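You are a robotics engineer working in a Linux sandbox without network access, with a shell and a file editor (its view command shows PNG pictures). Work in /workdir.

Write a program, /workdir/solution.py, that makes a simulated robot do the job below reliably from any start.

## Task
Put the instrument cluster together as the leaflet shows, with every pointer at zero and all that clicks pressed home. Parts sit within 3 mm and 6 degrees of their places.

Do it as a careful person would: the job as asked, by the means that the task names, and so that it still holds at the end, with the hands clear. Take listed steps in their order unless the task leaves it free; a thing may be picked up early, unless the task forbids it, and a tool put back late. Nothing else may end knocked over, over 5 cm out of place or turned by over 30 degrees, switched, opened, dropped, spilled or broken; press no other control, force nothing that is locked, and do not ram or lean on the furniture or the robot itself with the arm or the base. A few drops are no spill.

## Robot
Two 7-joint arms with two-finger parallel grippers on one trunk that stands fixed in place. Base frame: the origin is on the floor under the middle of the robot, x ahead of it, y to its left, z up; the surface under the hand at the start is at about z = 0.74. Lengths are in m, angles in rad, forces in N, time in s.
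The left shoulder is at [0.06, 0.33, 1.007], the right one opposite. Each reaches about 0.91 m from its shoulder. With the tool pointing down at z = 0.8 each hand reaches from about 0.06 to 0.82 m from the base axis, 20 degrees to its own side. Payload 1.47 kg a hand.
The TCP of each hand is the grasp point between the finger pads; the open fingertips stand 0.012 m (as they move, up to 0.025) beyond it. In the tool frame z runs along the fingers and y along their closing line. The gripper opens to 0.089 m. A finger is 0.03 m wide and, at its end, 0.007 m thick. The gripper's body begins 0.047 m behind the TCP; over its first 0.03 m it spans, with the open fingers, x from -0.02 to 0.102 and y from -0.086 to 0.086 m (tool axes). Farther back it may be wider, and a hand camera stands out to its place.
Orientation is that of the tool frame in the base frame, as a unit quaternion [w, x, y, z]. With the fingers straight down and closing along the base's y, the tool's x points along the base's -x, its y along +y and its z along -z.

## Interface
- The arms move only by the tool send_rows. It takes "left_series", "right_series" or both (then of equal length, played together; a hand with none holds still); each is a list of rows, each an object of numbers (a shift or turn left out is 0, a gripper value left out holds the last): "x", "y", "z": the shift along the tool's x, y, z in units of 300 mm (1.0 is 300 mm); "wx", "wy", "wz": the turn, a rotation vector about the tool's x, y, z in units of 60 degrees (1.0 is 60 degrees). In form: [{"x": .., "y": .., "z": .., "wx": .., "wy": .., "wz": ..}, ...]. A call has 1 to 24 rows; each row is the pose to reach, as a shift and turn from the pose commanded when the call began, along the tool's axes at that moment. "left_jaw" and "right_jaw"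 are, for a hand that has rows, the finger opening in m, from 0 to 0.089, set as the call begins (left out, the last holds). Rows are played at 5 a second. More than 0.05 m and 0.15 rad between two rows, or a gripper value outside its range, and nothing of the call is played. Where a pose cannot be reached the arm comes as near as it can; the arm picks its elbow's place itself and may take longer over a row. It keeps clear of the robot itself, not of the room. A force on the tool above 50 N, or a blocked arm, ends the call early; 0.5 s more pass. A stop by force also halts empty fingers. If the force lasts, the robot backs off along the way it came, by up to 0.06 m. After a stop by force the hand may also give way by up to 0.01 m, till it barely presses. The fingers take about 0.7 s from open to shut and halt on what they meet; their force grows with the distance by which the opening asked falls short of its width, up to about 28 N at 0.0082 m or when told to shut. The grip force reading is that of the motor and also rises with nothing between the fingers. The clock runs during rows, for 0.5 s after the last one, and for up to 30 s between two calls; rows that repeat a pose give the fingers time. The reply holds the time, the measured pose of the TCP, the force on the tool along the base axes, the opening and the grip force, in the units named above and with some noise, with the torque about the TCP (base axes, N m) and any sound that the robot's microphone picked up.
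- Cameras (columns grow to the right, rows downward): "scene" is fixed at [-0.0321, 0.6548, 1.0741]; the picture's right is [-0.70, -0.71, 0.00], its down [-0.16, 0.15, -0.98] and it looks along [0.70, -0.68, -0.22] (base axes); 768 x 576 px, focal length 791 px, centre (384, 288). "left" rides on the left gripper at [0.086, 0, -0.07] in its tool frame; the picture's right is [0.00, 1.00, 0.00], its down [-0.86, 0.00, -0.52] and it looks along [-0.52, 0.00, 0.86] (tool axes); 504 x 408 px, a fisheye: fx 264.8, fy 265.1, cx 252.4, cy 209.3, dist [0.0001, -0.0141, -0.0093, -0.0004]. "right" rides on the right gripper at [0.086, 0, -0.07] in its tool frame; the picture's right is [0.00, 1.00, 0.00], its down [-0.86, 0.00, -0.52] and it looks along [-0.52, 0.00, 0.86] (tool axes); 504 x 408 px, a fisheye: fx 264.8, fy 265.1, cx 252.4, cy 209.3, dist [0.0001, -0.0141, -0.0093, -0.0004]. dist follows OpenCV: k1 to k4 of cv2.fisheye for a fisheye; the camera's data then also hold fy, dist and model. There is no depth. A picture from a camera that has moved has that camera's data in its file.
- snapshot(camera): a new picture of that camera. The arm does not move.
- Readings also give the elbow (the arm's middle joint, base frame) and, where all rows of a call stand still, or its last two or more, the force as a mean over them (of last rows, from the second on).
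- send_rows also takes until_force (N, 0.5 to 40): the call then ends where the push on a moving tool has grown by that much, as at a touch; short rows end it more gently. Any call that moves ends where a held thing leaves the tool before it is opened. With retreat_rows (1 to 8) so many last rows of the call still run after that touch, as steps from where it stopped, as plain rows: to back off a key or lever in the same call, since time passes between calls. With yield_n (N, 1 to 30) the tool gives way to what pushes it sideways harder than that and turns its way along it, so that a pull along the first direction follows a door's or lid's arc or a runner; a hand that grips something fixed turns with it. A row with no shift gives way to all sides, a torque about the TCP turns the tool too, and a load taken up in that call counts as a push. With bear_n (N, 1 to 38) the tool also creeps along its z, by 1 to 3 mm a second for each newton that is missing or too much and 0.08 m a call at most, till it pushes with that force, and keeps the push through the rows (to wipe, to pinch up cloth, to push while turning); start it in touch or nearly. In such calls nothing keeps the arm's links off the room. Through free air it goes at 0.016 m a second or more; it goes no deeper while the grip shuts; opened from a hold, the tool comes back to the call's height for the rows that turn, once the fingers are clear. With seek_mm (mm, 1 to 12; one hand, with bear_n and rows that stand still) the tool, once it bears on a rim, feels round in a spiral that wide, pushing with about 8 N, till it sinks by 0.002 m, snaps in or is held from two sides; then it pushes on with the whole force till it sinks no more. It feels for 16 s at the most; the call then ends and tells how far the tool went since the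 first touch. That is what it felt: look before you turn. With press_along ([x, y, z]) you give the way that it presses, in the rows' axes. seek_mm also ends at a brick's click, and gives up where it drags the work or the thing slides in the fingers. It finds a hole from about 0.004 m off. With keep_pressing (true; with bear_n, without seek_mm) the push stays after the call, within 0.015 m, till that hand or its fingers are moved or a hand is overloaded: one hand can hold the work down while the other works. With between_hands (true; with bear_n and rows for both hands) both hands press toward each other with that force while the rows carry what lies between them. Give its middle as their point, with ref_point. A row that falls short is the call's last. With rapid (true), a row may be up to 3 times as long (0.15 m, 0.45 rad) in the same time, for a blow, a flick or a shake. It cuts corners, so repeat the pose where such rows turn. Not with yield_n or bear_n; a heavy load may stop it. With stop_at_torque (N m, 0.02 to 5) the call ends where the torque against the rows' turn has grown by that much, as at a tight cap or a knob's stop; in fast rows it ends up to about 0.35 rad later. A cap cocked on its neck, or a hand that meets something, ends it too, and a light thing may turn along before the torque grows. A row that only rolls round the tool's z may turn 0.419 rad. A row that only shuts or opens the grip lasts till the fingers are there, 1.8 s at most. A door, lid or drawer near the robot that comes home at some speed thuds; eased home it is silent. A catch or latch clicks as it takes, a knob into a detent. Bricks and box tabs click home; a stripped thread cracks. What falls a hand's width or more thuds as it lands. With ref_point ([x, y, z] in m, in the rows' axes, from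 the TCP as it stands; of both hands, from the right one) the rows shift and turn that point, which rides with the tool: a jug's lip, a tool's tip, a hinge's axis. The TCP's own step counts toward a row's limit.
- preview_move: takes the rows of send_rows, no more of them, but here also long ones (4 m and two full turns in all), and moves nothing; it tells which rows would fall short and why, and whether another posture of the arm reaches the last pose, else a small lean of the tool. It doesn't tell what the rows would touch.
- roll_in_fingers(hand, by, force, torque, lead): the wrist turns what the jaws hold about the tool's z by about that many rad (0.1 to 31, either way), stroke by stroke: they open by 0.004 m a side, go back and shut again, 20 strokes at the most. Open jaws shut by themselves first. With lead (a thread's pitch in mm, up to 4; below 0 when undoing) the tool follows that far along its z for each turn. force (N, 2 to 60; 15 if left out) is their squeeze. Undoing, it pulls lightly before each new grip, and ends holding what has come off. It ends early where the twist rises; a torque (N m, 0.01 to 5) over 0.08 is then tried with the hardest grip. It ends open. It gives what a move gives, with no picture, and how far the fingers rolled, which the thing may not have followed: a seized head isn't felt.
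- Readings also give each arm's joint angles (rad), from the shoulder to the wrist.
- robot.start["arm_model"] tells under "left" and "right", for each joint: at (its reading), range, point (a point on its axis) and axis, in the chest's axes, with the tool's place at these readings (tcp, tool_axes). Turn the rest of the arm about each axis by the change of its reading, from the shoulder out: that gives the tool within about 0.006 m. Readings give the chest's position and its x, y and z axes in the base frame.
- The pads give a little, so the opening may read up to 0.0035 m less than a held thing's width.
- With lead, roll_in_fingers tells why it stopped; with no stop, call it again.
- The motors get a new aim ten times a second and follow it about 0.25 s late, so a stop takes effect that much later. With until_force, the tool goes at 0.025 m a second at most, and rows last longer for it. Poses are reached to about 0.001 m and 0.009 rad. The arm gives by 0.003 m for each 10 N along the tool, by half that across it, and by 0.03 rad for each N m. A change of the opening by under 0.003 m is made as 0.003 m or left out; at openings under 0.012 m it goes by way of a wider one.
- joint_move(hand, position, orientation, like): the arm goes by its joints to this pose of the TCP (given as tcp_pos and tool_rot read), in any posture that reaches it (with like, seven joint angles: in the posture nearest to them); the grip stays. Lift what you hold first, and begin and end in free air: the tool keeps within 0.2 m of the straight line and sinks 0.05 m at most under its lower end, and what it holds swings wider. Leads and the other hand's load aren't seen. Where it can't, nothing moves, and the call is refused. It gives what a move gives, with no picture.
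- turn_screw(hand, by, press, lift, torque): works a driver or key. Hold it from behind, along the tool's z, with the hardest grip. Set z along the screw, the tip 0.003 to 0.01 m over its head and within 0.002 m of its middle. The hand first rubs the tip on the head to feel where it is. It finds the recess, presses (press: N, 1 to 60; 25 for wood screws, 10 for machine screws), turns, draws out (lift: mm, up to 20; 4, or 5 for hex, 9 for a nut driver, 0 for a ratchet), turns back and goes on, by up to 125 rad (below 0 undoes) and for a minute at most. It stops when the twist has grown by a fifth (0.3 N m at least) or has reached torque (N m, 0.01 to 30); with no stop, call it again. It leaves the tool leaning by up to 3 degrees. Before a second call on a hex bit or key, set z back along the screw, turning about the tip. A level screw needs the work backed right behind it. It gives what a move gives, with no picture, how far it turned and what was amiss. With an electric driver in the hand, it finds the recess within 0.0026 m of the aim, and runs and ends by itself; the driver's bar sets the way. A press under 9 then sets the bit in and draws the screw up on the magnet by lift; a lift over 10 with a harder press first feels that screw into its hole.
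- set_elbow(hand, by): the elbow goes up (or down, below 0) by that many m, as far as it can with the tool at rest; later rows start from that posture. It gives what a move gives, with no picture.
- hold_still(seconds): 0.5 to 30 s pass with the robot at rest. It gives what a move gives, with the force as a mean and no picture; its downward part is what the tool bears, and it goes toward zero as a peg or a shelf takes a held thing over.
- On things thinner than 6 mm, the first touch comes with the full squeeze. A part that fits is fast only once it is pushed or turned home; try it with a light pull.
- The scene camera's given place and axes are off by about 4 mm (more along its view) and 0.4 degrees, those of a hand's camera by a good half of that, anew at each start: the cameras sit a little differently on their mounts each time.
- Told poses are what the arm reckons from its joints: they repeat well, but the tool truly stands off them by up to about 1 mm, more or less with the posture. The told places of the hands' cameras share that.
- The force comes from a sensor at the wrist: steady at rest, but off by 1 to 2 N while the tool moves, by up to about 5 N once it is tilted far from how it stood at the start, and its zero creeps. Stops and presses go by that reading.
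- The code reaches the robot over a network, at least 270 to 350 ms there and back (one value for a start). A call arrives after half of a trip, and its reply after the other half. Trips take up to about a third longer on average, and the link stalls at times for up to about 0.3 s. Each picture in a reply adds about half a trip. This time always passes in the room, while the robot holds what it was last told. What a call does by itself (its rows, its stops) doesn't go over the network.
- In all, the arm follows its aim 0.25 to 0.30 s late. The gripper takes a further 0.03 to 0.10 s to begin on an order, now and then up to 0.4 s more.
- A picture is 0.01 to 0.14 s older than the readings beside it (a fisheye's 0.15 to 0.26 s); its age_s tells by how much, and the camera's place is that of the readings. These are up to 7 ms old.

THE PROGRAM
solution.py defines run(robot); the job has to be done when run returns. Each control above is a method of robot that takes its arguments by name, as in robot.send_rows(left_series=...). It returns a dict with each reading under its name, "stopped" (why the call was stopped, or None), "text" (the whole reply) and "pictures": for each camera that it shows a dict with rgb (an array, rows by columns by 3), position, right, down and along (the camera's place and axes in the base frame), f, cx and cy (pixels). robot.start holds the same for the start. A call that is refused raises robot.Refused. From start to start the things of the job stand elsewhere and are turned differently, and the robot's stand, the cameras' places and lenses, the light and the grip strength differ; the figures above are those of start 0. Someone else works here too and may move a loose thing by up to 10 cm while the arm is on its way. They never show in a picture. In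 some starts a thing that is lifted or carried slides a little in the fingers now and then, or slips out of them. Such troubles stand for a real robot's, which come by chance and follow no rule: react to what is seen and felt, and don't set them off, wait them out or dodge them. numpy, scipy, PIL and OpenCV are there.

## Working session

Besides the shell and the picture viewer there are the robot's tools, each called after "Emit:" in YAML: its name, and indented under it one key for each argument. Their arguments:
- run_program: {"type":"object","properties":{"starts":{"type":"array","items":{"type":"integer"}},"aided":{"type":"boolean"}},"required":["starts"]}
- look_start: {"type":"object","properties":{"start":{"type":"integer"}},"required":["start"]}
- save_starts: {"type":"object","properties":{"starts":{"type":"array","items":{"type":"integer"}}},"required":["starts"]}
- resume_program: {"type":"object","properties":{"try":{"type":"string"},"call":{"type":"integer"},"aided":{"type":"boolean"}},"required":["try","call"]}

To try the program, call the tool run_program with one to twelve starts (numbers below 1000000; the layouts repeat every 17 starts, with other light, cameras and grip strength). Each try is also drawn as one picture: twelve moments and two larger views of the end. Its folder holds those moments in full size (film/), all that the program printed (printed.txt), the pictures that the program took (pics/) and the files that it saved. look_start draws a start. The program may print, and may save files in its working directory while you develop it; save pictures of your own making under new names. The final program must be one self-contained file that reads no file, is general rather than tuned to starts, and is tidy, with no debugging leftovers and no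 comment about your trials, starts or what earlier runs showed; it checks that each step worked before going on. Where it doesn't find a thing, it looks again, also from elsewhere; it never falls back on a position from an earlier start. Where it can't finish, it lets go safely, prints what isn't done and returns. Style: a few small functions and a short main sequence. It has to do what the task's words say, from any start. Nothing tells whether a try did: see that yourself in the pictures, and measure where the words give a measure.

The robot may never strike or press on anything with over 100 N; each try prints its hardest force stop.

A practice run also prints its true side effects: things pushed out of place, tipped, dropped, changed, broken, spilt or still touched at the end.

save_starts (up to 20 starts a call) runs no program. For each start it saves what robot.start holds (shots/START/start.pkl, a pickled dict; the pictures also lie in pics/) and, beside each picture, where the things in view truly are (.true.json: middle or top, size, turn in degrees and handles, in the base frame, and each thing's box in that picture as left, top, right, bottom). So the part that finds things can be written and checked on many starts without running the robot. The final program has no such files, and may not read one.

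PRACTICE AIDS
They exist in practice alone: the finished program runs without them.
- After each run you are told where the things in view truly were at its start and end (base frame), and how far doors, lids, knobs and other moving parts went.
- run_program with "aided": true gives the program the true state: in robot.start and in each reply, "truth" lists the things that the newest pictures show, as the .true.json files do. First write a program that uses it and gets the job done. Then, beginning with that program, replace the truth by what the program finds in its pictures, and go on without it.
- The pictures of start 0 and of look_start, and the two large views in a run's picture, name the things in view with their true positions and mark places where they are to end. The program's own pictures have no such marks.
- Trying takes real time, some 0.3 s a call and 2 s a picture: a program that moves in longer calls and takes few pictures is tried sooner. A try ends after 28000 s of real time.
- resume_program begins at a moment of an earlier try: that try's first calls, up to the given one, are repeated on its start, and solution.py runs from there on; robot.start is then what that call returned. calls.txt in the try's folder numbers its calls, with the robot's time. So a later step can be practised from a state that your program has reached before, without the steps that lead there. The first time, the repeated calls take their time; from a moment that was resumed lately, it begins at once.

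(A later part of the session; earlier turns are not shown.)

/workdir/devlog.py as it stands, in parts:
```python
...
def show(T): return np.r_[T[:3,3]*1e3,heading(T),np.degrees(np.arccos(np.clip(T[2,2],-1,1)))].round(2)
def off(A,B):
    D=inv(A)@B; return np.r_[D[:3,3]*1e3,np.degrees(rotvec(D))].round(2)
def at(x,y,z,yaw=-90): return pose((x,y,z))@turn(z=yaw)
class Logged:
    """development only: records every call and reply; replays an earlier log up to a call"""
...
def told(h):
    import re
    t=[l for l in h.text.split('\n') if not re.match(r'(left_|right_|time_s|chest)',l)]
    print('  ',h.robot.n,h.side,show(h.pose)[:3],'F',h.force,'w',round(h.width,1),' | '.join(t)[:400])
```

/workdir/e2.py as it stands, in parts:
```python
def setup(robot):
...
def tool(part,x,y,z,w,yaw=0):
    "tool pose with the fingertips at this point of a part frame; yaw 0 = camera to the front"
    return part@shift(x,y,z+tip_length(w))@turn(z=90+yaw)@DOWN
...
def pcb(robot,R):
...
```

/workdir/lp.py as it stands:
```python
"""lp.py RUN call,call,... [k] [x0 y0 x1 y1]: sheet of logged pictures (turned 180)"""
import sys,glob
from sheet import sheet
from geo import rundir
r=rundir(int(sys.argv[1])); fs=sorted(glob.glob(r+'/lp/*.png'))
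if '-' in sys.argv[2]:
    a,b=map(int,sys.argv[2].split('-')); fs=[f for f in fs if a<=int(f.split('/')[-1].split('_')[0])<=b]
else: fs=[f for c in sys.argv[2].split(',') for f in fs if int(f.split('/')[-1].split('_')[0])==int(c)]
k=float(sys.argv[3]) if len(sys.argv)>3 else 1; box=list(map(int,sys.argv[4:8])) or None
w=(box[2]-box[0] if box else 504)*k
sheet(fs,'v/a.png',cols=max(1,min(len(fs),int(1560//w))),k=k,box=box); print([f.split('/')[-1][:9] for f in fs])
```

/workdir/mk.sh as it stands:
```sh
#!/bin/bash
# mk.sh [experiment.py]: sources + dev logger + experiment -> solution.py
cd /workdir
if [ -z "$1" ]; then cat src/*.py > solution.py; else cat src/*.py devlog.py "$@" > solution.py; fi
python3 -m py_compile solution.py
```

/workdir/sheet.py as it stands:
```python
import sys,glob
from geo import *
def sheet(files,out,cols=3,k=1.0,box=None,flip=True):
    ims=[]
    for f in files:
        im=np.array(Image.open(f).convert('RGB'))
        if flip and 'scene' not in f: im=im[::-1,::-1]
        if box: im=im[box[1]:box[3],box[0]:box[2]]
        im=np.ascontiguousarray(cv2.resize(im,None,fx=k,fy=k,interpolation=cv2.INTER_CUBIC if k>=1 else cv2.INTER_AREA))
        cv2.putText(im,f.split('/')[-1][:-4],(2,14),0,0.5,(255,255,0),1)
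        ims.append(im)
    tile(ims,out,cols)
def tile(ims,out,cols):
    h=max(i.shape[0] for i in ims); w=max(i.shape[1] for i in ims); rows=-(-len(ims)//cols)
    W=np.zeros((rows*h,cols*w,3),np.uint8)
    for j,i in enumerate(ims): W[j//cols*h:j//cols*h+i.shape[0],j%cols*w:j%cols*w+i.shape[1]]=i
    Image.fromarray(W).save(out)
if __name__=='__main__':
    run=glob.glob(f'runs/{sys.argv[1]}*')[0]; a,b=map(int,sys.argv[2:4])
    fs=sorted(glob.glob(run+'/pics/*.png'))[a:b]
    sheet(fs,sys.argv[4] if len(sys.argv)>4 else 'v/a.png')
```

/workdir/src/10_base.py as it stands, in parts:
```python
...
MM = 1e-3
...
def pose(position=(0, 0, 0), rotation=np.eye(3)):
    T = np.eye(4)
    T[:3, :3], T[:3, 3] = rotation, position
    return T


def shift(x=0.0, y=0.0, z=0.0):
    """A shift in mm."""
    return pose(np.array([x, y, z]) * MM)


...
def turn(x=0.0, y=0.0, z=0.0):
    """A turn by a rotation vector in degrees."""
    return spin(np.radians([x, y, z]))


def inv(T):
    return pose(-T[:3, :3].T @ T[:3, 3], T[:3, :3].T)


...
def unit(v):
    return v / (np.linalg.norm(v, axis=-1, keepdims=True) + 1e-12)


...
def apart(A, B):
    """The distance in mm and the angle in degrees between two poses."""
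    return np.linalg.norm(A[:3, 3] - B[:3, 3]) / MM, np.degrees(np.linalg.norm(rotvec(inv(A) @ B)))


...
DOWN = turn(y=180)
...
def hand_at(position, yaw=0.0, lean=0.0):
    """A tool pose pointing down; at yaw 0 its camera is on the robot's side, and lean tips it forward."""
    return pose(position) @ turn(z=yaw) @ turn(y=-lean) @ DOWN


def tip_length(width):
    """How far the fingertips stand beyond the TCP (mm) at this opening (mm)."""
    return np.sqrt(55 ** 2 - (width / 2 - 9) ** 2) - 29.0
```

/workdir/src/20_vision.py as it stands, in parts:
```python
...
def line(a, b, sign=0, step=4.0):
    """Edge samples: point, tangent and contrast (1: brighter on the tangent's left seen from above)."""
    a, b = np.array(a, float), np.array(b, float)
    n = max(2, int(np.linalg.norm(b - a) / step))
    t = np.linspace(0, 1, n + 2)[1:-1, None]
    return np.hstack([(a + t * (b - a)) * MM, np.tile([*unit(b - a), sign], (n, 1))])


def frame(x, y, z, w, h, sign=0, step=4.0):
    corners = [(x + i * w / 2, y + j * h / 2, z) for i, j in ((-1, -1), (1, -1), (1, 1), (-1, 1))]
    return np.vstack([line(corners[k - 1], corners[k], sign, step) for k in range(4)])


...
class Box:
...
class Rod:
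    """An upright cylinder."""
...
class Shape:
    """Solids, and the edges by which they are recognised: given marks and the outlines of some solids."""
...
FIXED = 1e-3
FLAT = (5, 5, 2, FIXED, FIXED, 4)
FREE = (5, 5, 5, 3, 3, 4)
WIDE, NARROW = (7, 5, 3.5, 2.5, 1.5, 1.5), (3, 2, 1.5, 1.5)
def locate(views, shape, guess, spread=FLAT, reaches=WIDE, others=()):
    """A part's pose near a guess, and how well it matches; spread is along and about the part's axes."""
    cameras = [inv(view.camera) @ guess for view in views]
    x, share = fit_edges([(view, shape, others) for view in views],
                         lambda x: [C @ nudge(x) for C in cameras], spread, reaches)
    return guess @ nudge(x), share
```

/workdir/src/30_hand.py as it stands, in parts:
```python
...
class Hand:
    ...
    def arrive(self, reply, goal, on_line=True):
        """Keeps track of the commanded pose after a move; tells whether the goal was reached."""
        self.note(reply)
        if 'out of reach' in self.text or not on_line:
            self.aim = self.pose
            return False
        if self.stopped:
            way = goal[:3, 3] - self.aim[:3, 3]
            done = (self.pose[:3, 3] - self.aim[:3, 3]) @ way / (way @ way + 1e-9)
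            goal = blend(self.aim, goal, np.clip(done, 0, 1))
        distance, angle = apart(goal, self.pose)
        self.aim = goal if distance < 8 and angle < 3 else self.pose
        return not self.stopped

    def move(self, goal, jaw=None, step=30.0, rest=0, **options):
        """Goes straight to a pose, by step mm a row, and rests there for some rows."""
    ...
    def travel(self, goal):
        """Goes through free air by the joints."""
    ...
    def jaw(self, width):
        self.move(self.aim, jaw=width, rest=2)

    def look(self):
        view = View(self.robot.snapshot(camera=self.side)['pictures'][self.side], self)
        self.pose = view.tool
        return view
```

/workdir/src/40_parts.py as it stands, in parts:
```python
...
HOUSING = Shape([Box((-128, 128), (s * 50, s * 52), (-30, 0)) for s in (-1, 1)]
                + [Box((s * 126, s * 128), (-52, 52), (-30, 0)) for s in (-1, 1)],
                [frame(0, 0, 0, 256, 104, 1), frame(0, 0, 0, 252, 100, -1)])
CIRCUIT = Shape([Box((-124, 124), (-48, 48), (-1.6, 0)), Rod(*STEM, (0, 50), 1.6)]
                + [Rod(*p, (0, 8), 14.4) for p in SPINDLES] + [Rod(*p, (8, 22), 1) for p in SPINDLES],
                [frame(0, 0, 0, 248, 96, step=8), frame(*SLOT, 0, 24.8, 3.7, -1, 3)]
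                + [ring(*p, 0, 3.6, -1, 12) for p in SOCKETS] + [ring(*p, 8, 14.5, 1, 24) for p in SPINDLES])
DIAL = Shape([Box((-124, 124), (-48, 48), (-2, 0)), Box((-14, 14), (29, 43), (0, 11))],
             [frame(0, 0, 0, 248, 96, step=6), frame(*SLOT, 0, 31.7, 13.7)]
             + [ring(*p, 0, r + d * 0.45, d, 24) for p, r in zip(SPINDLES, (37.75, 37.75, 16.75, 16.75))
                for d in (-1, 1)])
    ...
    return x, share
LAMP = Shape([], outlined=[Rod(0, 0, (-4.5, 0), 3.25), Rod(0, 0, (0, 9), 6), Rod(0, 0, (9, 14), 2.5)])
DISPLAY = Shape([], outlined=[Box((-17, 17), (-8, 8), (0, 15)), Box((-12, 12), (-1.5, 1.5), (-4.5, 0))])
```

```bash
cd /workdir && cat >> src/40_parts.py <<'E'
BUTTON = Shape([], outlined=[Rod(0, 0, (-13, 0), 5.5)])
HOOD = Shape([Box((-131, 131), (s * 48, s * 55), (-23, 0)) for s in (-1, 1)]
             + [Box((s * 124, s * 131), (-55, 55), (-23, 0)) for s in (-1, 1)],
             [frame(0, 0, z, w, h) for z, w, h in ((0, 262, 110), (0, 248, 96), (-23, 262, 110))])


def pointer_shape(radius, length):
    """A pointer with its origin on top of the hub and its needle along x."""
    return Shape([], [line((radius + 1, s * 1.4, -4.5), (length, s * 0.8, -4.5), 0, 1.5) for s in (-1, 1)],
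                 [Rod(0, 0, (-10, 0), radius)])


POINTERS = [pointer_shape(6, 35), pointer_shape(5, 15)]
E
cat > e5.py <<'E'
def push(h,depths,ff=0.4,look=False):
    "presses down in steps from the present aim, leaning the way toward the shoulder"
    start=h.aim; inward=unit((h.arm.shoulder-start[:3,3])*[1,1,0]); z0=h.pose[2,3]
    for d in depths:
        e=max(0,d-(z0-h.pose[2,3])/MM)
        h.move(pose((inward*ff*e-[0,0,d])*MM)@start,step=1.5,rest=2); print('   d',d,'sunk',round((z0-h.pose[2,3])*1e3,1),end=''); told(h)
        if look: h.look()
        if 'snap' in h.text or h.force[2]>28: break
    h.move(pose((0,0,h.pose[2,3]-z0))@start,step=3,rest=1); told(h)
def dial(robot,L):
    D=at(.653,.205,.767)
    L.travel(tool(D,0,31,120,45)); L.move(tool(D,0,31,45,45),jaw=45,rest=3); v=L.look(); D,s=locate([v],DIAL,D); print('dial',show(D),s)
    L.move(tool(D,0,31,2,28),step=10,rest=1); L.jaw(0); told(L); v=L.look(); G=inv(v.tool)@D
    L.move(shift(z=120)@L.aim,rest=2); told(L); v=L.look()
    D,s=locate([v],DIAL,v.tool@G,FREE,NARROW); print('in hand',off(v.tool@G,D),s); G=inv(v.tool)@D
    L.travel(L.circuit@shift(z=125)@inv(G))
    L.move(L.circuit@shift(z=60)@inv(G),rest=3); v=L.look()
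    D,s=locate([v],DIAL,v.tool@G,FREE,NARROW); print('in hand',off(v.tool@G,D),s); G=inv(v.tool)@D
    C=L.circuit
    L.move(C@shift(z=48)@inv(G),step=5,until_force=2,rest=1); told(L); L.look()
    L.move(C@shift(z=12)@inv(G),step=3,until_force=2); told(L); v=L.look(); print('dial at',off(C,v.tool@G))
    push(L,(2,4,6,9,12)); v=L.look(); print('dial at',off(C,v.tool@G))
    L.jaw(40); L.move(shift(z=60)@L.aim,rest=3); v=L.look()
    D,s=locate([v],DIAL,C@shift(z=19),FREE); print('seated',off(C,D),s)
    return D
def pointer(robot,L,i,spindle):
    shape=POINTERS[i%2]; w=12-2*(i%2)
    P=L.housing@shift(-200-54*i,0,-14)@turn(z=-135)
    def grip(z): return shift(z=z+tip_length(w))@DOWN@turn(z=180)
    G=grip(-7)
    L.travel(P@shift(z=120)@G); L.move(P@shift(z=30)@G,jaw=26,rest=3); v=L.look()
    Q,s=locate([v],shape,P,(2,2,.3,FIXED,FIXED,4)); print('pointer',off(P,Q),s)
    L.move(Q@G,step=8,rest=2); L.jaw(0); told(L); v=L.look(); G=inv(Q)@v.tool
    L.move(shift(z=12)@L.aim,step=2,rest=1); told(L); L.look()
    L.move(shift(z=120)@L.aim,rest=3); v=L.look()
    Q,s=locate([v],shape,v.tool@inv(G),(1,1,.2,FIXED,FIXED,4),NARROW); print('in hand',off(v.tool@inv(G),Q),s); G=inv(Q)@v.tool
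    S=L.circuit@shift(*spindle,22)@turn(z=-135)
    L.travel(S@shift(z=120)@G); L.move(S@shift(z=25)@G,rest=3); L.look()
    L.move(S@shift(z=14)@G,step=5,rest=3); v=L.look(); print('above',off(S,v.tool@inv(G)))
    L.move(S@shift(z=-2)@G,step=2,until_force=1.5); told(L); v=L.look(); print('touch',off(S,v.tool@inv(G)))
    push(L,(2,4,6,8,10,12,15,18)); v=L.look(); print('pushed',off(S,v.tool@inv(G)))
    L.jaw(22); L.move(shift(z=40)@L.aim,rest=3); v=L.look()
    Q,s=locate([v],shape,S@shift(z=8),(1,1,4,FIXED,FIXED,4)); print('seated',off(S,Q),s)
    L.move(shift(z=80)@L.aim)
def run(robot):
    robot=Logged(robot,(7,36))
    L,R=setup(robot)
    R.housing,R.circuit=pcb(robot,R); R.move(shift(z=100)@R.aim); R.travel(hand_at((.4,-.4,.98)))
    print('-----')
    L.travel(tool(L.housing,0,0,100,89)); robot.hold_still(seconds=.5); v=L.look()
    L.move(tool(L.housing,0,0,45,89),rest=3); v=L.look()
    L.housing,s=locate([v],HOUSING,L.housing); L.circuit,s=locate([v],CIRCUIT,L.housing@shift(z=-20.5),others=[(HOUSING,L.housing)]); print(off(L.housing,L.circuit),s)
    L.move(tool(L.housing,0,0,100,89))
    L.dial=dial(robot,L); L.move(shift(z=60)@L.aim)
    pointer(robot,L,0,(-48,6)); pointer(robot,L,1,(105,-2))
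E
./mk.sh e2.py e5.py
```

```text
(no output)
```

Emit:
resume_program:
  try: "007_start0"
  call: 36
  aided: true

```text
start 0: the program ran to its end; ended at 238 s after 92 calls; force stops 0; side effects: none; picture: runs/010_start0/film.png
truly, at the start (base frame, m): cluster circuit board middle [0.653, -0.08, 0.786], turned -90.0 degrees; dial plate middle [0.653, 0.205, 0.763], turned -90.0 degrees; blue dial lamp middle [0.532, 0.091, 0.754], turned -98.0 degrees; blue dial lamp middle [0.734, 0.271, 0.746], turned -10.0 degrees; mileage display middle [0.534, 0.339, 0.756], turned 18.0 degrees; long orange pointer middle [0.494, 0.129, 0.759], turned -90.0 degrees; long orange pointer middle [0.494, 0.237, 0.759], turned -90.0 degrees; short orange pointer middle [0.5, 0.177, 0.759], turned -90.0 degrees; short orange pointer middle [0.5, 0.285, 0.759], turned -90.0 degrees; black cluster hood middle [0.487, -0.408, 0.759], turned -96.0 degrees; clear cluster lens middle [0.634, -0.424, 0.763], turned -96.0 degrees; red trip button middle [0.42, -0.009, 0.754], turned -32.0 degrees; cluster housing middle [0.503, -0.08, 0.763], turned -90.0 degrees; wide blue kit board middle [0.565, 0.058, 0.75], turned -90.0 degrees; small blue kit board middle [0.554, -0.415, 0.753], turned -96.0 degrees
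truly, at the end (base frame, m): cluster circuit board middle [0.504, -0.08, 0.782], turned -90.0 degrees; dial plate middle [0.504, -0.08, 0.773], turned -90.0 degrees; blue dial lamp middle [0.532, 0.091, 0.754], turned -98.0 degrees; blue dial lamp middle [0.728, 0.155, 0.746], turned -29.0 degrees; blue dial lamp middle [0.73, 0.202, 0.746], turned -60.0 degrees; blue dial lamp middle [0.734, 0.271, 0.746], turned -10.0 degrees; mileage display middle [0.534, 0.339, 0.756], turned 18.0 degrees; long orange pointer middle [0.501, -0.023, 0.783], turned -90.0 degrees; long orange pointer middle [0.494, 0.237, 0.759], turned -90.0 degrees; short orange pointer middle [0.499, -0.182, 0.783], turned -90.0 degrees; short orange pointer middle [0.5, 0.285, 0.759], turned -90.0 degrees; black cluster hood middle [0.487, -0.408, 0.759], turned -96.0 degrees; clear cluster lens middle [0.634, -0.424, 0.763], turned -96.0 degrees; red trip button middle [0.42, -0.009, 0.754], turned -32.0 degrees; cluster housing middle [0.504, -0.08, 0.763], turned -90.0 degrees; small blue kit board middle [0.554, -0.415, 0.753], turned -96.0 degrees
f: [6.283, -0.524]
   d 8 sunk 2.8   91 left [510.1 -31.1 807. ] F [-0.3  1.   9. ] w 14.3 left joints allow a turn about the tool's z of: [6.283, -0.524]
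   d 10 sunk 2.9   92 left [510.  -31.1 806.9] F [-0.1  0.8 11.5] w 14.3 left joints allow a turn about the tool's z of: [6.283, -0.524]
   d 12 sunk 3.0   93 left [510.  -31.1 806.8] F [-0.9  1.3 13.4] w 14.3 left joints allow a turn about the tool's z of: [6.283, -0.524]
   d 15 sunk 7.2   94 left [509.8 -30.7 802.6] F [ 0.6 -1.5 23.3] w 14.3 left joints allow a turn about the tool's z of: [6.283, -0.524] | heard: snap
   95 left [510.  -31.1 802.2] F [ 0.7 -1.  23.3] w 14.3 left joints allow a turn about the tool's z of: [6.283, -0.524]
pushed [-0.11  0.3   4.35 -0.12  0.01  0.14]
seated [ 0.17  0.1   8.71  0.   -0.    0.8 ] 0.6162790697674418
pointer [ 0.27  0.12  0.02 -0.   -0.   -1.77] 0.6785714285714286
   105 left [502.8 174.5 782.5] F [0.  0.2 0.2] w 11.2 left joints allow a turn about the tool's z of: [6.283, -1.047]
   107 left [502.9 174.1 795.1] F [-0.1  0.  -0.1] w 11.2 left joints allow a turn about the tool's z of: [6.283, -0.524]
in hand [-0.55  0.35  0.02  0.   -0.    2.16] 0.8235294117647058
above [-0.68  0.74 14.42  0.17  0.1   0.21]
   116 left [ 502.6 -184.4  807.5] F [-0.3  0.1  0.3] w 11.2 left joints allow a turn about the tool's z of: [0.349, -6.283] | stopped in row 5 (left hand): the force on the tool changed by as much as was asked; the commanded pose now lies on the row's line, as far along as the tool got
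touch [-0.91  0.74  9.48  0.16  0.07  0.21]
   d 2 sunk 0.5   118 left [ 502.2 -184.1  807.4] F [-0.4  0.1  2.8] w 11.2 left joints allow a turn about the tool's z of: [0.349, -6.283]
   d 4 sunk 0.6   119 left [ 502.2 -184.1  807.3] F [-0.4  0.3  5.1] w 11.2 left joints allow a turn about the tool's z of: [0.349, -6.283]
   d 6 sunk 0.6   120 left [ 502.1 -184.1  807.3] F [-0.1  0.   7.1] w 11.2 left joints allow a turn about the tool's z of: [0.349, -6.283]
   d 8 sunk 0.5   121 left [ 501.8 -183.9  807.4] F [ 0.4 -0.1  9.4] w 11.2 left joints allow a turn about the tool's z of: [0.349, -6.283]
   d 10 sunk 1.5   122 left [ 501.8 -183.9  806.4] F [ 0.8 -0.7 20. ] w 11.2 left joints allow a turn about the tool's z of: [0.349, -6.283] | heard: snap
   123 left [ 502.1 -184.3  806.4] F [-0.8  0.9 20.5] w 11.2 left joints allow a turn about the tool's z of: [0.349, -6.283]
pushed [-0.54  0.67  8.11 -0.05 -0.16  0.13]
seated [0.39 0.66 8.08 0.   0.   1.23] 0.6181818181818182
```

```bash
cd /workdir && sed -i "s/time_s|chest)/time_s|chest|.* joints allow)/" devlog.py; cat > pr.sh <<'E'
#!/bin/bash
# pr.sh RUN : printed text after the last ----- mark
awk '/^-----/{n=NR} {a[NR]=$0} END{for(i=n+1;i<=NR;i++)print a[i]}' /workdir/runs/$(printf %03d $1)_*/printed.txt | sed 's/[a-z]* joints allow a turn[^]]*]//; s/the force on the tool changed by.*//' | cut -c1-${2:-220}
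E
chmod +x pr.sh; ./pr.sh 10
```

```text
[ -0.83   0.68 -20.52   0.    -0.     0.03] 0.9711538461538461
dial [652.99 205.13 766.93 -89.86   0.  ] 0.9495268138801262
   49 left [684.2 204.9 795.1] F [ 0.4 -0.1  0.2] w 28.1 
   51 left [683.9 205.  914.7] F [ 0.  -0.2 -0.6] w 28.1 
in hand [ 0.71  0.26  0.12 -0.04 -0.   -0.12] 0.8770764119601329
in hand [-0.02  0.01  0.02 -0.03 -0.03 -0.01] 0.8637873754152824
   56 left [535.5 -78.9 832.7] F [ 0.1 -0.2 -0.6] w 28.1 
   58 left [535.3 -79.  804.3] F [0.  0.  0.2] w 28.1  | stopped in row 13 (left hand): 
dial at [ 0.26  0.36 19.3  -0.05 -0.11 -0.05]
   d 2 sunk 0.2   60 left [535.  -78.8 804.3] F [-0.5  0.3  3.5] w 28.1 
   d 4 sunk 0.2   61 left [535.  -78.8 804.3] F [-0.2  0.   6. ] w 28.1 
   d 6 sunk 0.2   62 left [535.  -78.8 804.3] F [ 1.2 -1.4  6.4] w 28.1 
   d 9 sunk 0.3   63 left [534.9 -78.7 804.2] F [ 0.3 -0.6 10.2] w 28.1 
   d 12 sunk 0.5   64 left [534.8 -78.7 804. ] F [-1.2  1.6 25.7] w 28.1 
   65 left [535.2 -79.  803.8] F [-2.1  2.7 25.1] w 28.1 
dial at [ 0.54  0.54 18.64  0.41 -0.27  0.25]
seated [ 0.47  0.25 19.2   0.   -0.03  0.03] 0.9
pointer [ 1.31 -0.46 -0.01 -0.    0.    1.17] 0.6823529411764706
   75 left [502.5 121.2 782.6] F [-0.1 -0.1  0.2] w 14.3 
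   77 left [502.4 121.1 794.8] F [-0.1 -0.1 -0.1] w 14.3 
in hand [-0.45  0.56  0.01  0.    0.   -1.46] 0.6447368421052632
above [-0.31  0.5  14.34 -0.04  0.14  0.09]
   86 left [510.  -31.3 809.6] F [0. 0. 0.] w 14.3  | stopped in row 4 (left hand): 
touch [-0.24  0.14 11.83 -0.06  0.14  0.08]
   d 2 sunk 2.3   88 left [509.6 -30.7 807.5] F [ 0.4 -0.2 -0.2] w 14.3 
   d 4 sunk 2.6   89 left [509.9 -31.  807.2] F [-0.5  0.3  3.3] w 14.3 
   d 6 sunk 2.7   90 left [510.2 -31.1 807.1] F [-0.3  1.1  6.3] w 14.3 
   d 8 sunk 2.8   91 left [510.1 -31.1 807. ] F [-0.3  1.   9. ] w 14.3 
   d 10 sunk 2.9   92 left [510.  -31.1 806.9] F [-0.1  0.8 11.5] w 14.3 
   d 12 sunk 3.0   93 left [510.  -31.1 806.8] F [-0.9  1.3 13.4] w 14.3 
   d 15 sunk 7.2   94 left [509.8 -30.7 802.6] F [ 0.6 -1.5 23.3] w 14.3  | heard: snap
   95 left [510.  -31.1 802.2] F [ 0.7 -1.  23.3] w 14.3 
pushed [-0.11  0.3   4.35 -0.12  0.01  0.14]
seated [ 0.17  0.1   8.71  0.   -0.    0.8 ] 0.6162790697674418
pointer [ 0.27  0.12  0.02 -0.   -0.   -1.77] 0.6785714285714286
   105 left [502.8 174.5 782.5] F [0.  0.2 0.2] w 11.2 
   107 left [502.9 174.1 795.1] F [-0.1  0.  -0.1] w 11.2 
in hand [-0.55  0.35  0.02  0.   -0.    2.16] 0.8235294117647058
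above [-0.68  0.74 14.42  0.17  0.1   0.21]
   116 left [ 502.6 -184.4  807.5] F [-0.3  0.1  0.3] w 11.2  | stopped in row 5 (left hand): 
touch [-0.91  0.74  9.48  0.16  0.07  0.21]
   d 2 sunk 0.5   118 left [ 502.2 -184.1  807.4] F [-0.4  0.1  2.8] w 11.2 
   d 4 sunk 0.6   119 left [ 502.2 -184.1  807.3] F [-0.4  0.3  5.1] w 11.2 
   d 6 sunk 0.6   120 left [ 502.1 -184.1  807.3] F [-0.1  0.   7.1] w 11.2 
   d 8 sunk 0.5   121 left [ 501.8 -183.9  807.4] F [ 0.4 -0.1  9.4] w 11.2 
   d 10 sunk 1.5   122 left [ 501.8 -183.9  806.4] F [ 0.8 -0.7 20. ] w 11.2  | heard: snap
   123 left [ 502.1 -184.3  806.4] F [-0.8  0.9 20.5] w 11.2 
pushed [-0.54  0.67  8.11 -0.05 -0.16  0.13]
seated [0.39 0.66 8.08 0.   0.   1.23] 0.6181818181818182
```

```bash
cd /workdir && python3 - <<'E'
s=open('src/30_hand.py').read()
s=s.replace("""        distance, angle = apart(goal, self.pose)
        self.aim = goal if distance < 8 and angle < 3 else self.pose
""","""        self.aim = goal
""")
open('src/30_hand.py','w').write(s)
s=open('src/40_parts.py').read()
s=s.replace("pointer_shape(6, 35), pointer_shape(5, 15)","pointer_shape(7, 35), pointer_shape(5.5, 16)").replace("Rod(0, 0, (0, 9), 6)","Rod(0, 0, (0, 9), 5.75)")
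open('src/40_parts.py','w').write(s)
E
python3 lp.py 10 47,55,57,68,72,76,80,83,87,99,103,110,113,127 1.5 122 70 382 290
```

```text
['047_left_', '055_left_', '057_left_', '076_left_', '080_left_', '083_left_', '087_left_', '099_left_', '103_left_', '110_left_', '113_left_', '127_left_']
```

View /workdir/v/a.png

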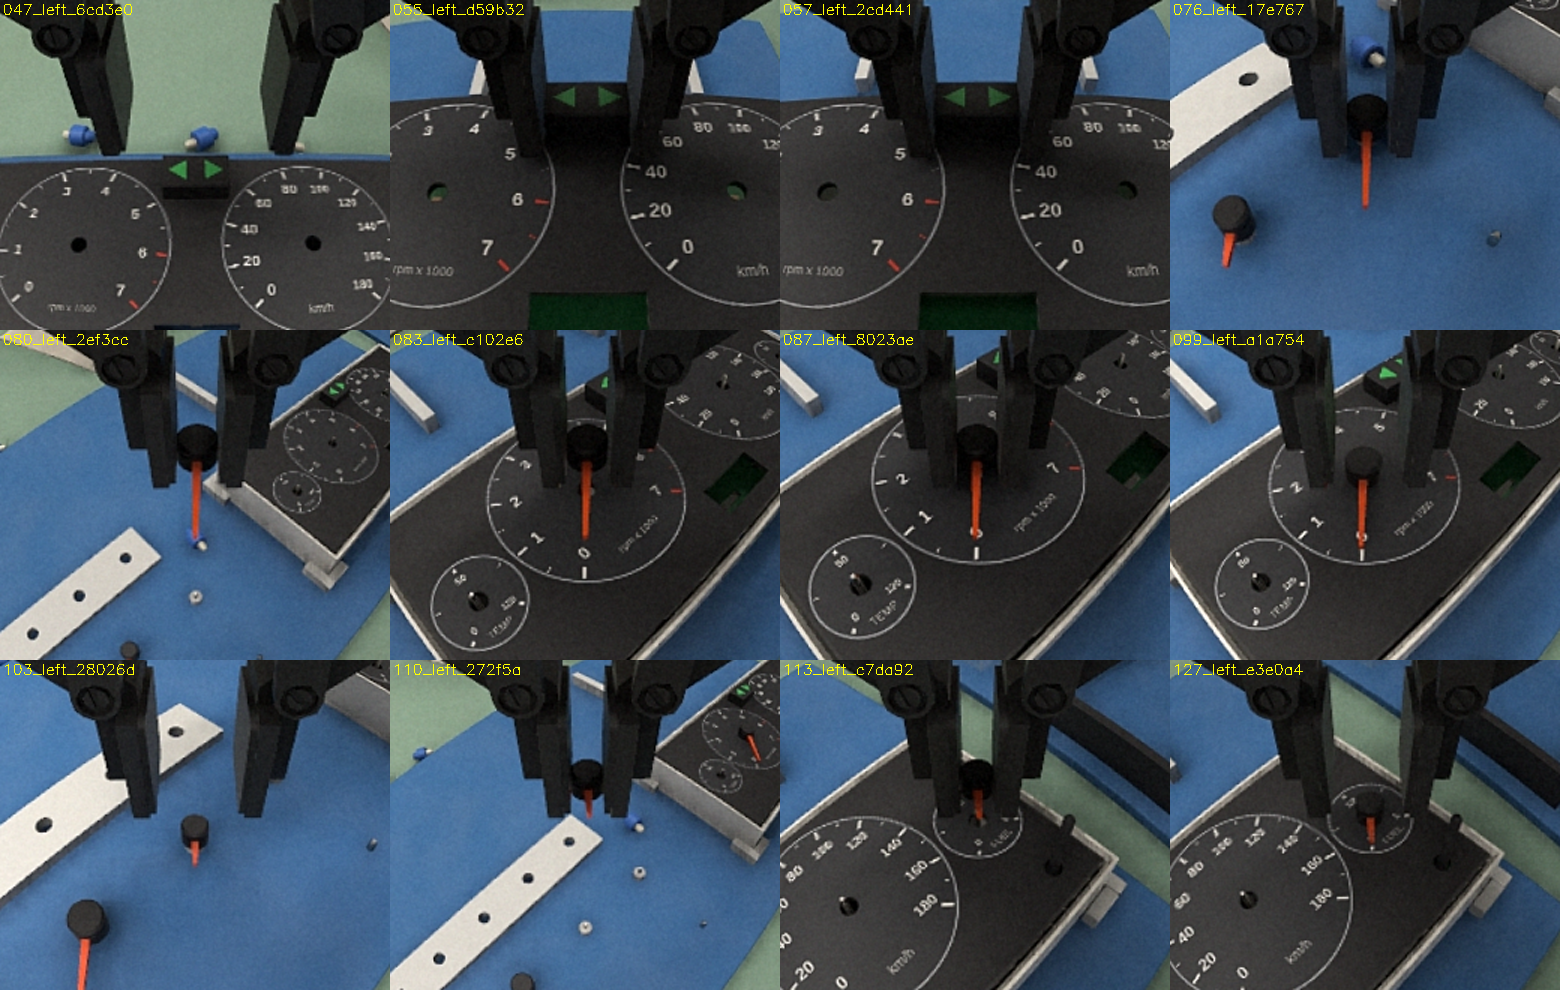

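```bash
cd /workdir && python3 - <<'E'
from sheet import *
sheet([f'runs/002_start0/pics/{n}_right.png' for n in('042','045','047','050')]+[f'runs/003_start0/pics/{n}_right.png' for n in('022','025','027','030','032','035','037','039')],'v/a.png',3)
E
```

```text
(no output)
```

View /workdir/v/a.png

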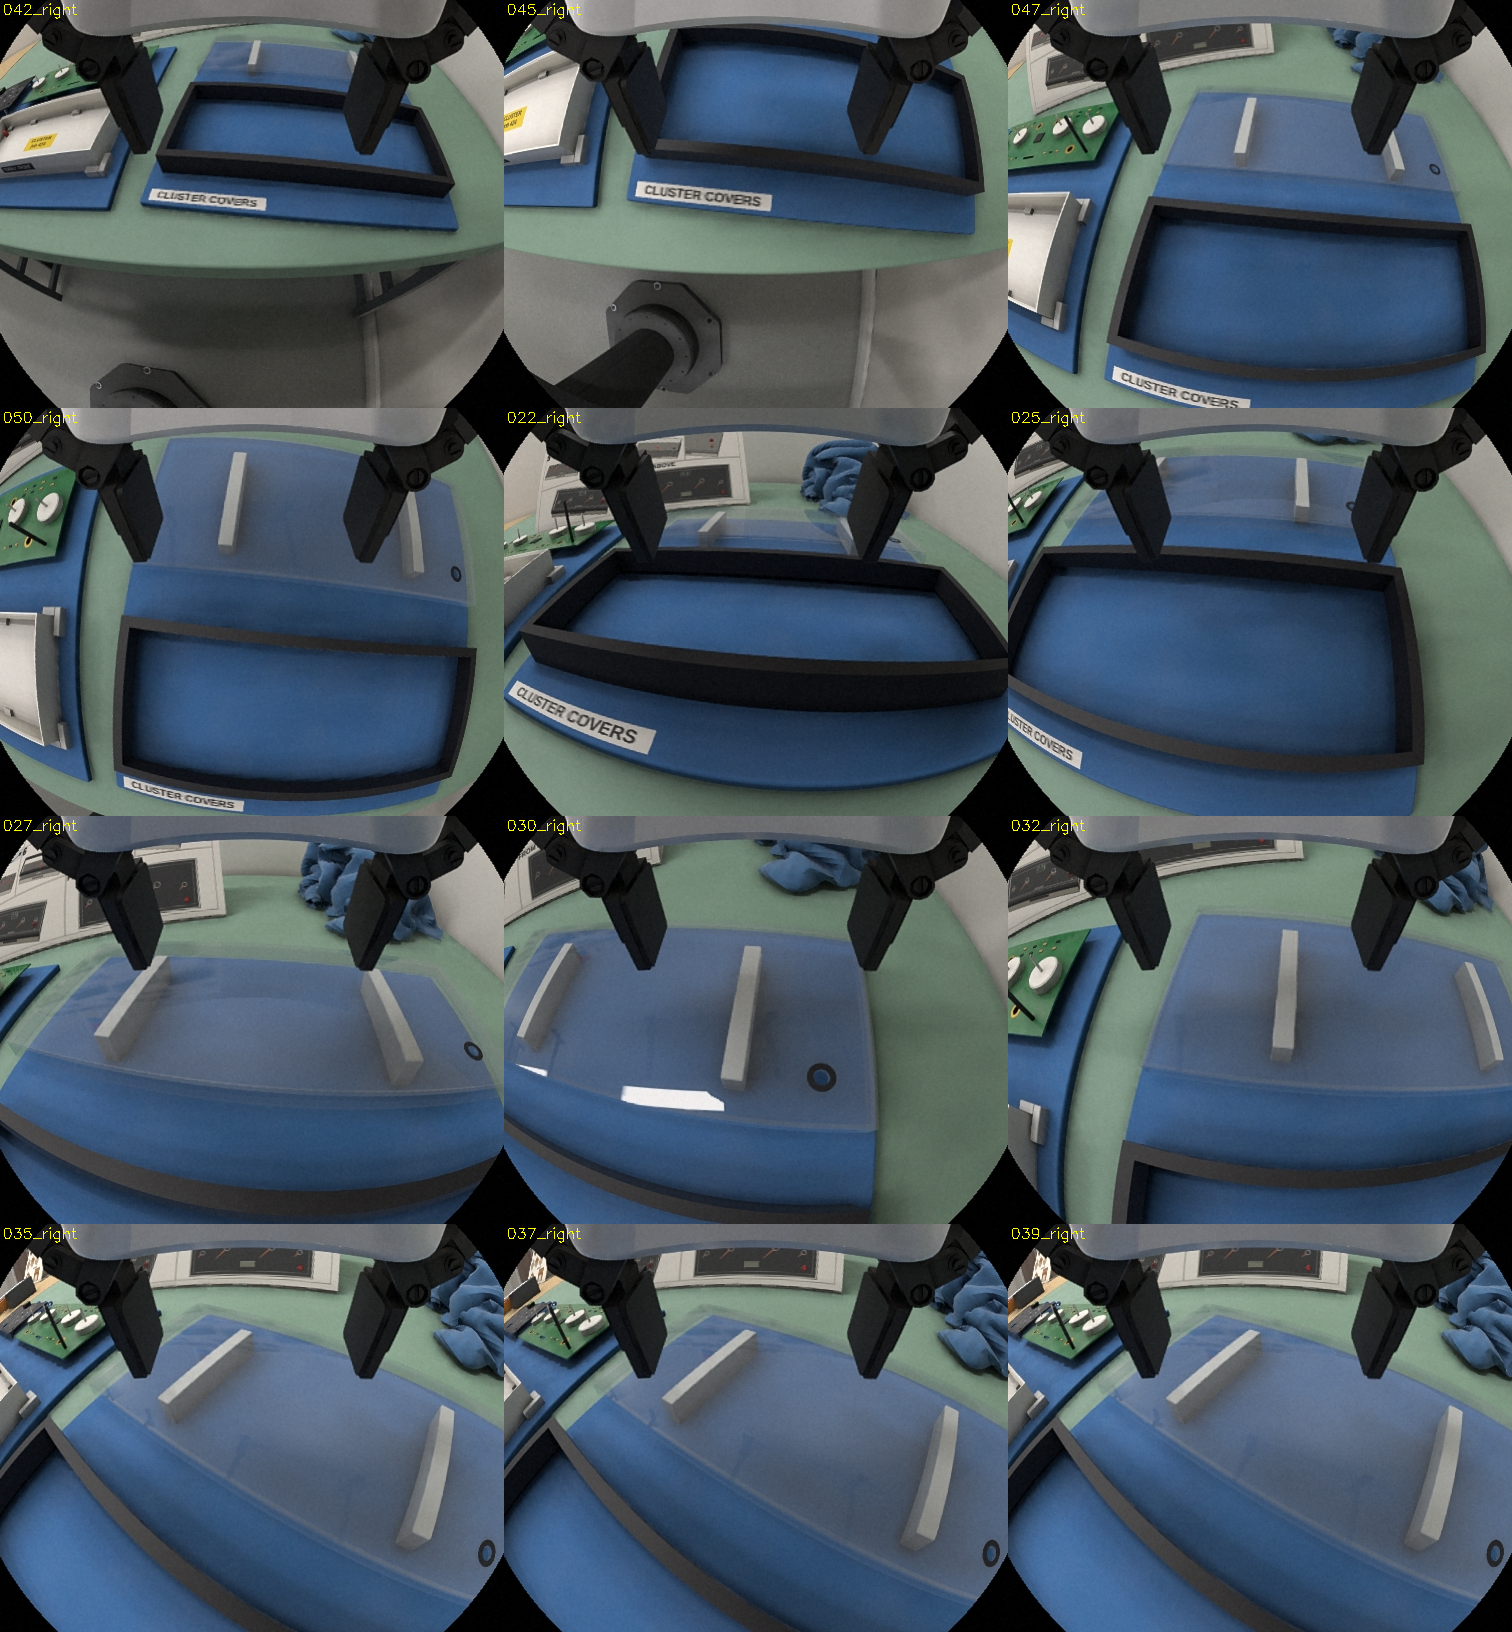

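```bash
cd /workdir && cat > e6.py <<'E'
def hood(robot,L,R):
    K=at(.487,-.408,.771,-96)
    R.travel(tool(K,0,-51.5,120,30,-90)); R.move(tool(K,0,-51.5,60,30,-90),jaw=30,rest=3); v=R.look(); K,s=locate([v],HOOD,K); print('hood',show(K),s)
    R.move(tool(K,0,-51.5,-12,7,-90),step=12,rest=1); R.jaw(0); told(R); v=R.look(); G=inv(v.tool)@K
    R.move(shift(z=200)@R.aim,rest=2); told(R); v=R.look()
    K,s=locate([v],HOOD,v.tool@G,FREE,NARROW); print('in hand',off(v.tool@G,K),s); G=inv(v.tool)@K
    R.move(at(.48,-.16,1.03)@inv(G),rest=2)
    for p in ((.48,0.0,.97),(.53,-.02,.98)):
        L.travel(hand_at(p,-90,90)); robot.hold_still(seconds=.5); L.look()
    L.travel(hand_at((.45,.25,.98)))
    R.move(R.housing@shift(z=75)@inv(G),rest=3); v=R.look()
    H,s=locate([v],HOUSING,R.housing,FLAT,NARROW,[(HOOD,v.tool@G)]); print('housing',off(R.housing,H),s)
    R.move(H@shift(z=30)@inv(G),step=10,rest=3); v=R.look()
    K,s=locate([v],HOOD,v.tool@G,FREE,NARROW); print('in hand',off(v.tool@G,K),s); G=inv(v.tool)@K
    R.move(H@shift(z=5)@inv(G),step=2,until_force=1.5); told(R); v=R.look(); print('hood at',off(H,v.tool@G))
    push(R,(2,4,6,8,10,12,14,16,18,20)); v=R.look(); print('hood at',off(H,v.tool@G))
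    R.jaw(20); R.move(shift(z=70)@R.aim,rest=3); v=R.look()
    K,s=locate([v],HOOD,H@shift(z=18),FREE); print('seated',off(H,K),s)
    R.housing=H
    return K
def before_hood(robot):
    L,R=setup(robot)
    R.housing,R.circuit=pcb(robot,R); R.move(shift(z=100)@R.aim); R.travel(hand_at((.4,-.4,.98)))
    L.travel(tool(L.housing,0,0,100,89)); robot.hold_still(seconds=.5); v=L.look()
    L.move(tool(L.housing,0,0,45,89),rest=3); v=L.look()
    L.housing,s=locate([v],HOUSING,L.housing); L.circuit,s=locate([v],CIRCUIT,L.housing@shift(z=-20.5),others=[(HOUSING,L.housing)]); print(off(L.housing,L.circuit),s)
    L.move(tool(L.housing,0,0,100,89))
    L.dial=dial(robot,L); L.move(shift(z=60)@L.aim)
    pointer(robot,L,0,(-48,6)); pointer(robot,L,1,(105,-2))
    return L,R
def run(robot):
    robot=Logged(robot,(10,128))
    L,R=before_hood(robot)
    print('-----',robot.n)
    L.travel(hand_at((.45,.25,.98)))
    hood(robot,L,R)
E
./mk.sh e2.py e5.py e6.py; tail -1 runs/010*/calls.txt
```

```text
128 237.7 s send_rows
```

Emit:
resume_program:
  try: "010_start0"
  call: 128
  aided: true

```text
start 0: the program ran to its end; ended at 313 s after 38 calls; force stops 0; side effects: none; picture: runs/011_start0/film.png
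truly, at the start (base frame, m): cluster circuit board middle [0.653, -0.08, 0.786], turned -90.0 degrees; dial plate middle [0.653, 0.205, 0.763], turned -90.0 degrees; blue dial lamp middle [0.532, 0.091, 0.754], turned -98.0 degrees; blue dial lamp middle [0.734, 0.271, 0.746], turned -10.0 degrees; mileage display middle [0.534, 0.339, 0.756], turned 18.0 degrees; long orange pointer middle [0.494, 0.129, 0.759], turned -90.0 degrees; long orange pointer middle [0.494, 0.237, 0.759], turned -90.0 degrees; short orange pointer middle [0.5, 0.177, 0.759], turned -90.0 degrees; short orange pointer middle [0.5, 0.285, 0.759], turned -90.0 degrees; black cluster hood middle [0.487, -0.408, 0.759], turned -96.0 degrees; clear cluster lens middle [0.634, -0.424, 0.763], turned -96.0 degrees; red trip button middle [0.42, -0.009, 0.754], turned -32.0 degrees; cluster housing middle [0.503, -0.08, 0.763], turned -90.0 degrees; wide blue kit board middle [0.565, 0.058, 0.75], turned -90.0 degrees; small blue kit board middle [0.554, -0.415, 0.753], turned -96.0 degrees
truly, at the end (base frame, m): cluster circuit board middle [0.504, -0.079, 0.782], turned -90.0 degrees; dial plate middle [0.504, -0.08, 0.773], turned -90.0 degrees; blue dial lamp middle [0.532, 0.091, 0.754], turned -98.0 degrees; blue dial lamp middle [0.728, 0.155, 0.746], turned -29.0 degrees; blue dial lamp middle [0.73, 0.202, 0.746], turned -60.0 degrees; blue dial lamp middle [0.734, 0.271, 0.746], turned -10.0 degrees; mileage display middle [0.534, 0.339, 0.756], turned 18.0 degrees; long orange pointer middle [0.502, -0.023, 0.783], turned -90.0 degrees; long orange pointer middle [0.494, 0.237, 0.759], turned -90.0 degrees; short orange pointer middle [0.499, -0.182, 0.783], turned -83.0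 degrees; short orange pointer middle [0.5, 0.285, 0.759], turned -90.0 degrees; black cluster hood middle [0.504, -0.079, 0.785], turned -90.0 degrees; clear cluster lens middle [0.634, -0.424, 0.763], turned -96.0 degrees; red trip button middle [0.42, -0.009, 0.754], turned -32.0 degrees; cluster housing middle [0.504, -0.079, 0.763], turned -90.0 degrees; wide blue kit board middle [0.565, 0.058, 0.75], turned -90.0 degrees
1.2 
in hand [-0.35  0.59  0.01  0.    0.    0.53] 0.59375
above [-0.21  0.71 14.33  0.17  0.11 -0.09]
   116 left [ 502.6 -184.4  807.5] F [-0.3  0.1  0.3] w 11.2 stopped in row 5 (left hand): the force on the tool changed by as much as was asked; the commanded pose now lies on the row's line, as far along as the tool got
touch [-0.45  0.71  9.38  0.16  0.07 -0.09]
   d 2 sunk 0.5   118 left [ 502.2 -184.1  807.4] F [-0.4  0.1  2.8] w 11.2 
   d 4 sunk 0.6   119 left [ 502.2 -184.1  807.3] F [-0.4  0.3  5.1] w 11.2 
   d 6 sunk 0.6   120 left [ 502.1 -184.1  807.3] F [-0.1  0.   7.1] w 11.2 
   d 8 sunk 0.5   121 left [ 501.8 -183.9  807.4] F [ 0.4 -0.1  9.4] w 11.2 
   d 10 sunk 1.5   122 left [ 501.8 -183.9  806.4] F [ 0.8 -0.7 20. ] w 11.2 heard: snap
   123 left [ 502.1 -184.3  806.4] F [-0.8  0.9 20.5] w 11.2 
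pushed [-0.08  0.63  8.02 -0.04 -0.16 -0.16]
seated [ 0.12  0.76  8.21 -0.    0.    0.51] 0.7068965517241379
----- 128
hood [ 486.13 -408.31  771.13  -96.22    0.  ] 0.9966101694915255
   134 right [ 434.6 -402.7  785. ] F [0.  0.3 0.2] w 6.8 
   136 right [ 435.1 -402.9  985.4] F [ 0.1 -0.2 -0.4] w 6.8 
in hand [ 0.   -0.69 -0.07  0.15  0.09 -0.02] 0.9821428571428571
housing [ 0.01  0.35 -0.53 -0.    0.   -0.1 ] 0.9743589743589743
in hand [ 0.01  0.02 -0.31 -0.09 -0.03 -0.02] 0.9642857142857143
   150 right [451.9 -80.1 810.6] F [0.3 0.1 0.8] w 6.8 stopped in row 8 (right hand): the force on the tool changed by as much as was asked; the commanded pose now lies on the row's line, as far along as the tool got
hood at [ 0.53 -0.28 18.38 -0.22 -0.09  0.08]
   d 2 sunk 0.8   152 right [451.8 -80.3 810.2] F [1.  1.2 2.3] w 6.8 
   d 4 sunk 0.9   153 right [451.8 -80.4 810.1] F [0.3 0.5 6.8] w 6.8 
   d 6 sunk 0.9   154 right [452.  -80.1 810.1] F [-0.1 -0.9 10.5] w 6.8 
   d 8 sunk 1.2   155 right [451.9 -79.9 809.8] F [ 0.4  0.5 12.3] w 6.8 
   d 10 sunk 2.0   156 right [451.9 -79.8 809. ] F [-0.4 -0.3 14.5] w 6.8 
   d 12 sunk 2.2   157 right [452.  -79.8 808.8] F [-0.9 -0.1 18.1] w 6.8 
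   d 14 sunk 2.3   158 right [452.  -79.8 808.7] F [-1.1 -0.2 21.7] w 6.8 
   d 16 sunk 2.4   159 right [452.  -79.8 808.6] F [-2.3 -0.6 23.8] w 6.8 
   d 18 sunk 2.5   160 right [452.  -79.9 808.5] F [-2.2 -1.  27.2] w 6.8 
   d 20 sunk 2.6   161 right [452.  -79.9 808.4] F [-2.6 -0.8 30.2] w 6.8 
   162 right [452.7 -79.7 809.6] F [-0.4 -0.3  3.7] w 6.8 
hood at [ 0.24 -0.08 17.38 -0.2   0.26  0.06]
seated [ 0.08 -0.72 18.32  0.2   0.07  0.03] 0.921146953405018
```

```bash
cd /workdir && ./pr.sh 11; python3 lp.py 11 129-200 0.75
```

```text
hood [ 486.13 -408.31  771.13  -96.22    0.  ] 0.9966101694915255
   134 right [ 434.6 -402.7  785. ] F [0.  0.3 0.2] w 6.8 
   136 right [ 435.1 -402.9  985.4] F [ 0.1 -0.2 -0.4] w 6.8 
in hand [ 0.   -0.69 -0.07  0.15  0.09 -0.02] 0.9821428571428571
housing [ 0.01  0.35 -0.53 -0.    0.   -0.1 ] 0.9743589743589743
in hand [ 0.01  0.02 -0.31 -0.09 -0.03 -0.02] 0.9642857142857143
   150 right [451.9 -80.1 810.6] F [0.3 0.1 0.8] w 6.8 stopped in row 8 (right hand): 
hood at [ 0.53 -0.28 18.38 -0.22 -0.09  0.08]
   d 2 sunk 0.8   152 right [451.8 -80.3 810.2] F [1.  1.2 2.3] w 6.8 
   d 4 sunk 0.9   153 right [451.8 -80.4 810.1] F [0.3 0.5 6.8] w 6.8 
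   d 6 sunk 0.9   154 right [452.  -80.1 810.1] F [-0.1 -0.9 10.5] w 6.8 
   d 8 sunk 1.2   155 right [451.9 -79.9 809.8] F [ 0.4  0.5 12.3] w 6.8 
   d 10 sunk 2.0   156 right [451.9 -79.8 809. ] F [-0.4 -0.3 14.5] w 6.8 
   d 12 sunk 2.2   157 right [452.  -79.8 808.8] F [-0.9 -0.1 18.1] w 6.8 
   d 14 sunk 2.3   158 right [452.  -79.8 808.7] F [-1.1 -0.2 21.7] w 6.8 
   d 16 sunk 2.4   159 right [452.  -79.8 808.6] F [-2.3 -0.6 23.8] w 6.8 
   d 18 sunk 2.5   160 right [452.  -79.9 808.5] F [-2.2 -1.  27.2] w 6.8 
   d 20 sunk 2.6   161 right [452.  -79.9 808.4] F [-2.6 -0.8 30.2] w 6.8 
   162 right [452.7 -79.7 809.6] F [-0.4 -0.3  3.7] w 6.8 
hood at [ 0.24 -0.08 17.38 -0.2   0.26  0.06]
seated [ 0.08 -0.72 18.32  0.2   0.07  0.03] 0.921146953405018
['132_right', '135_right', '137_right', '141_left_', '144_left_', '147_right', '149_right', '151_right', '163_right', '166_right']
```

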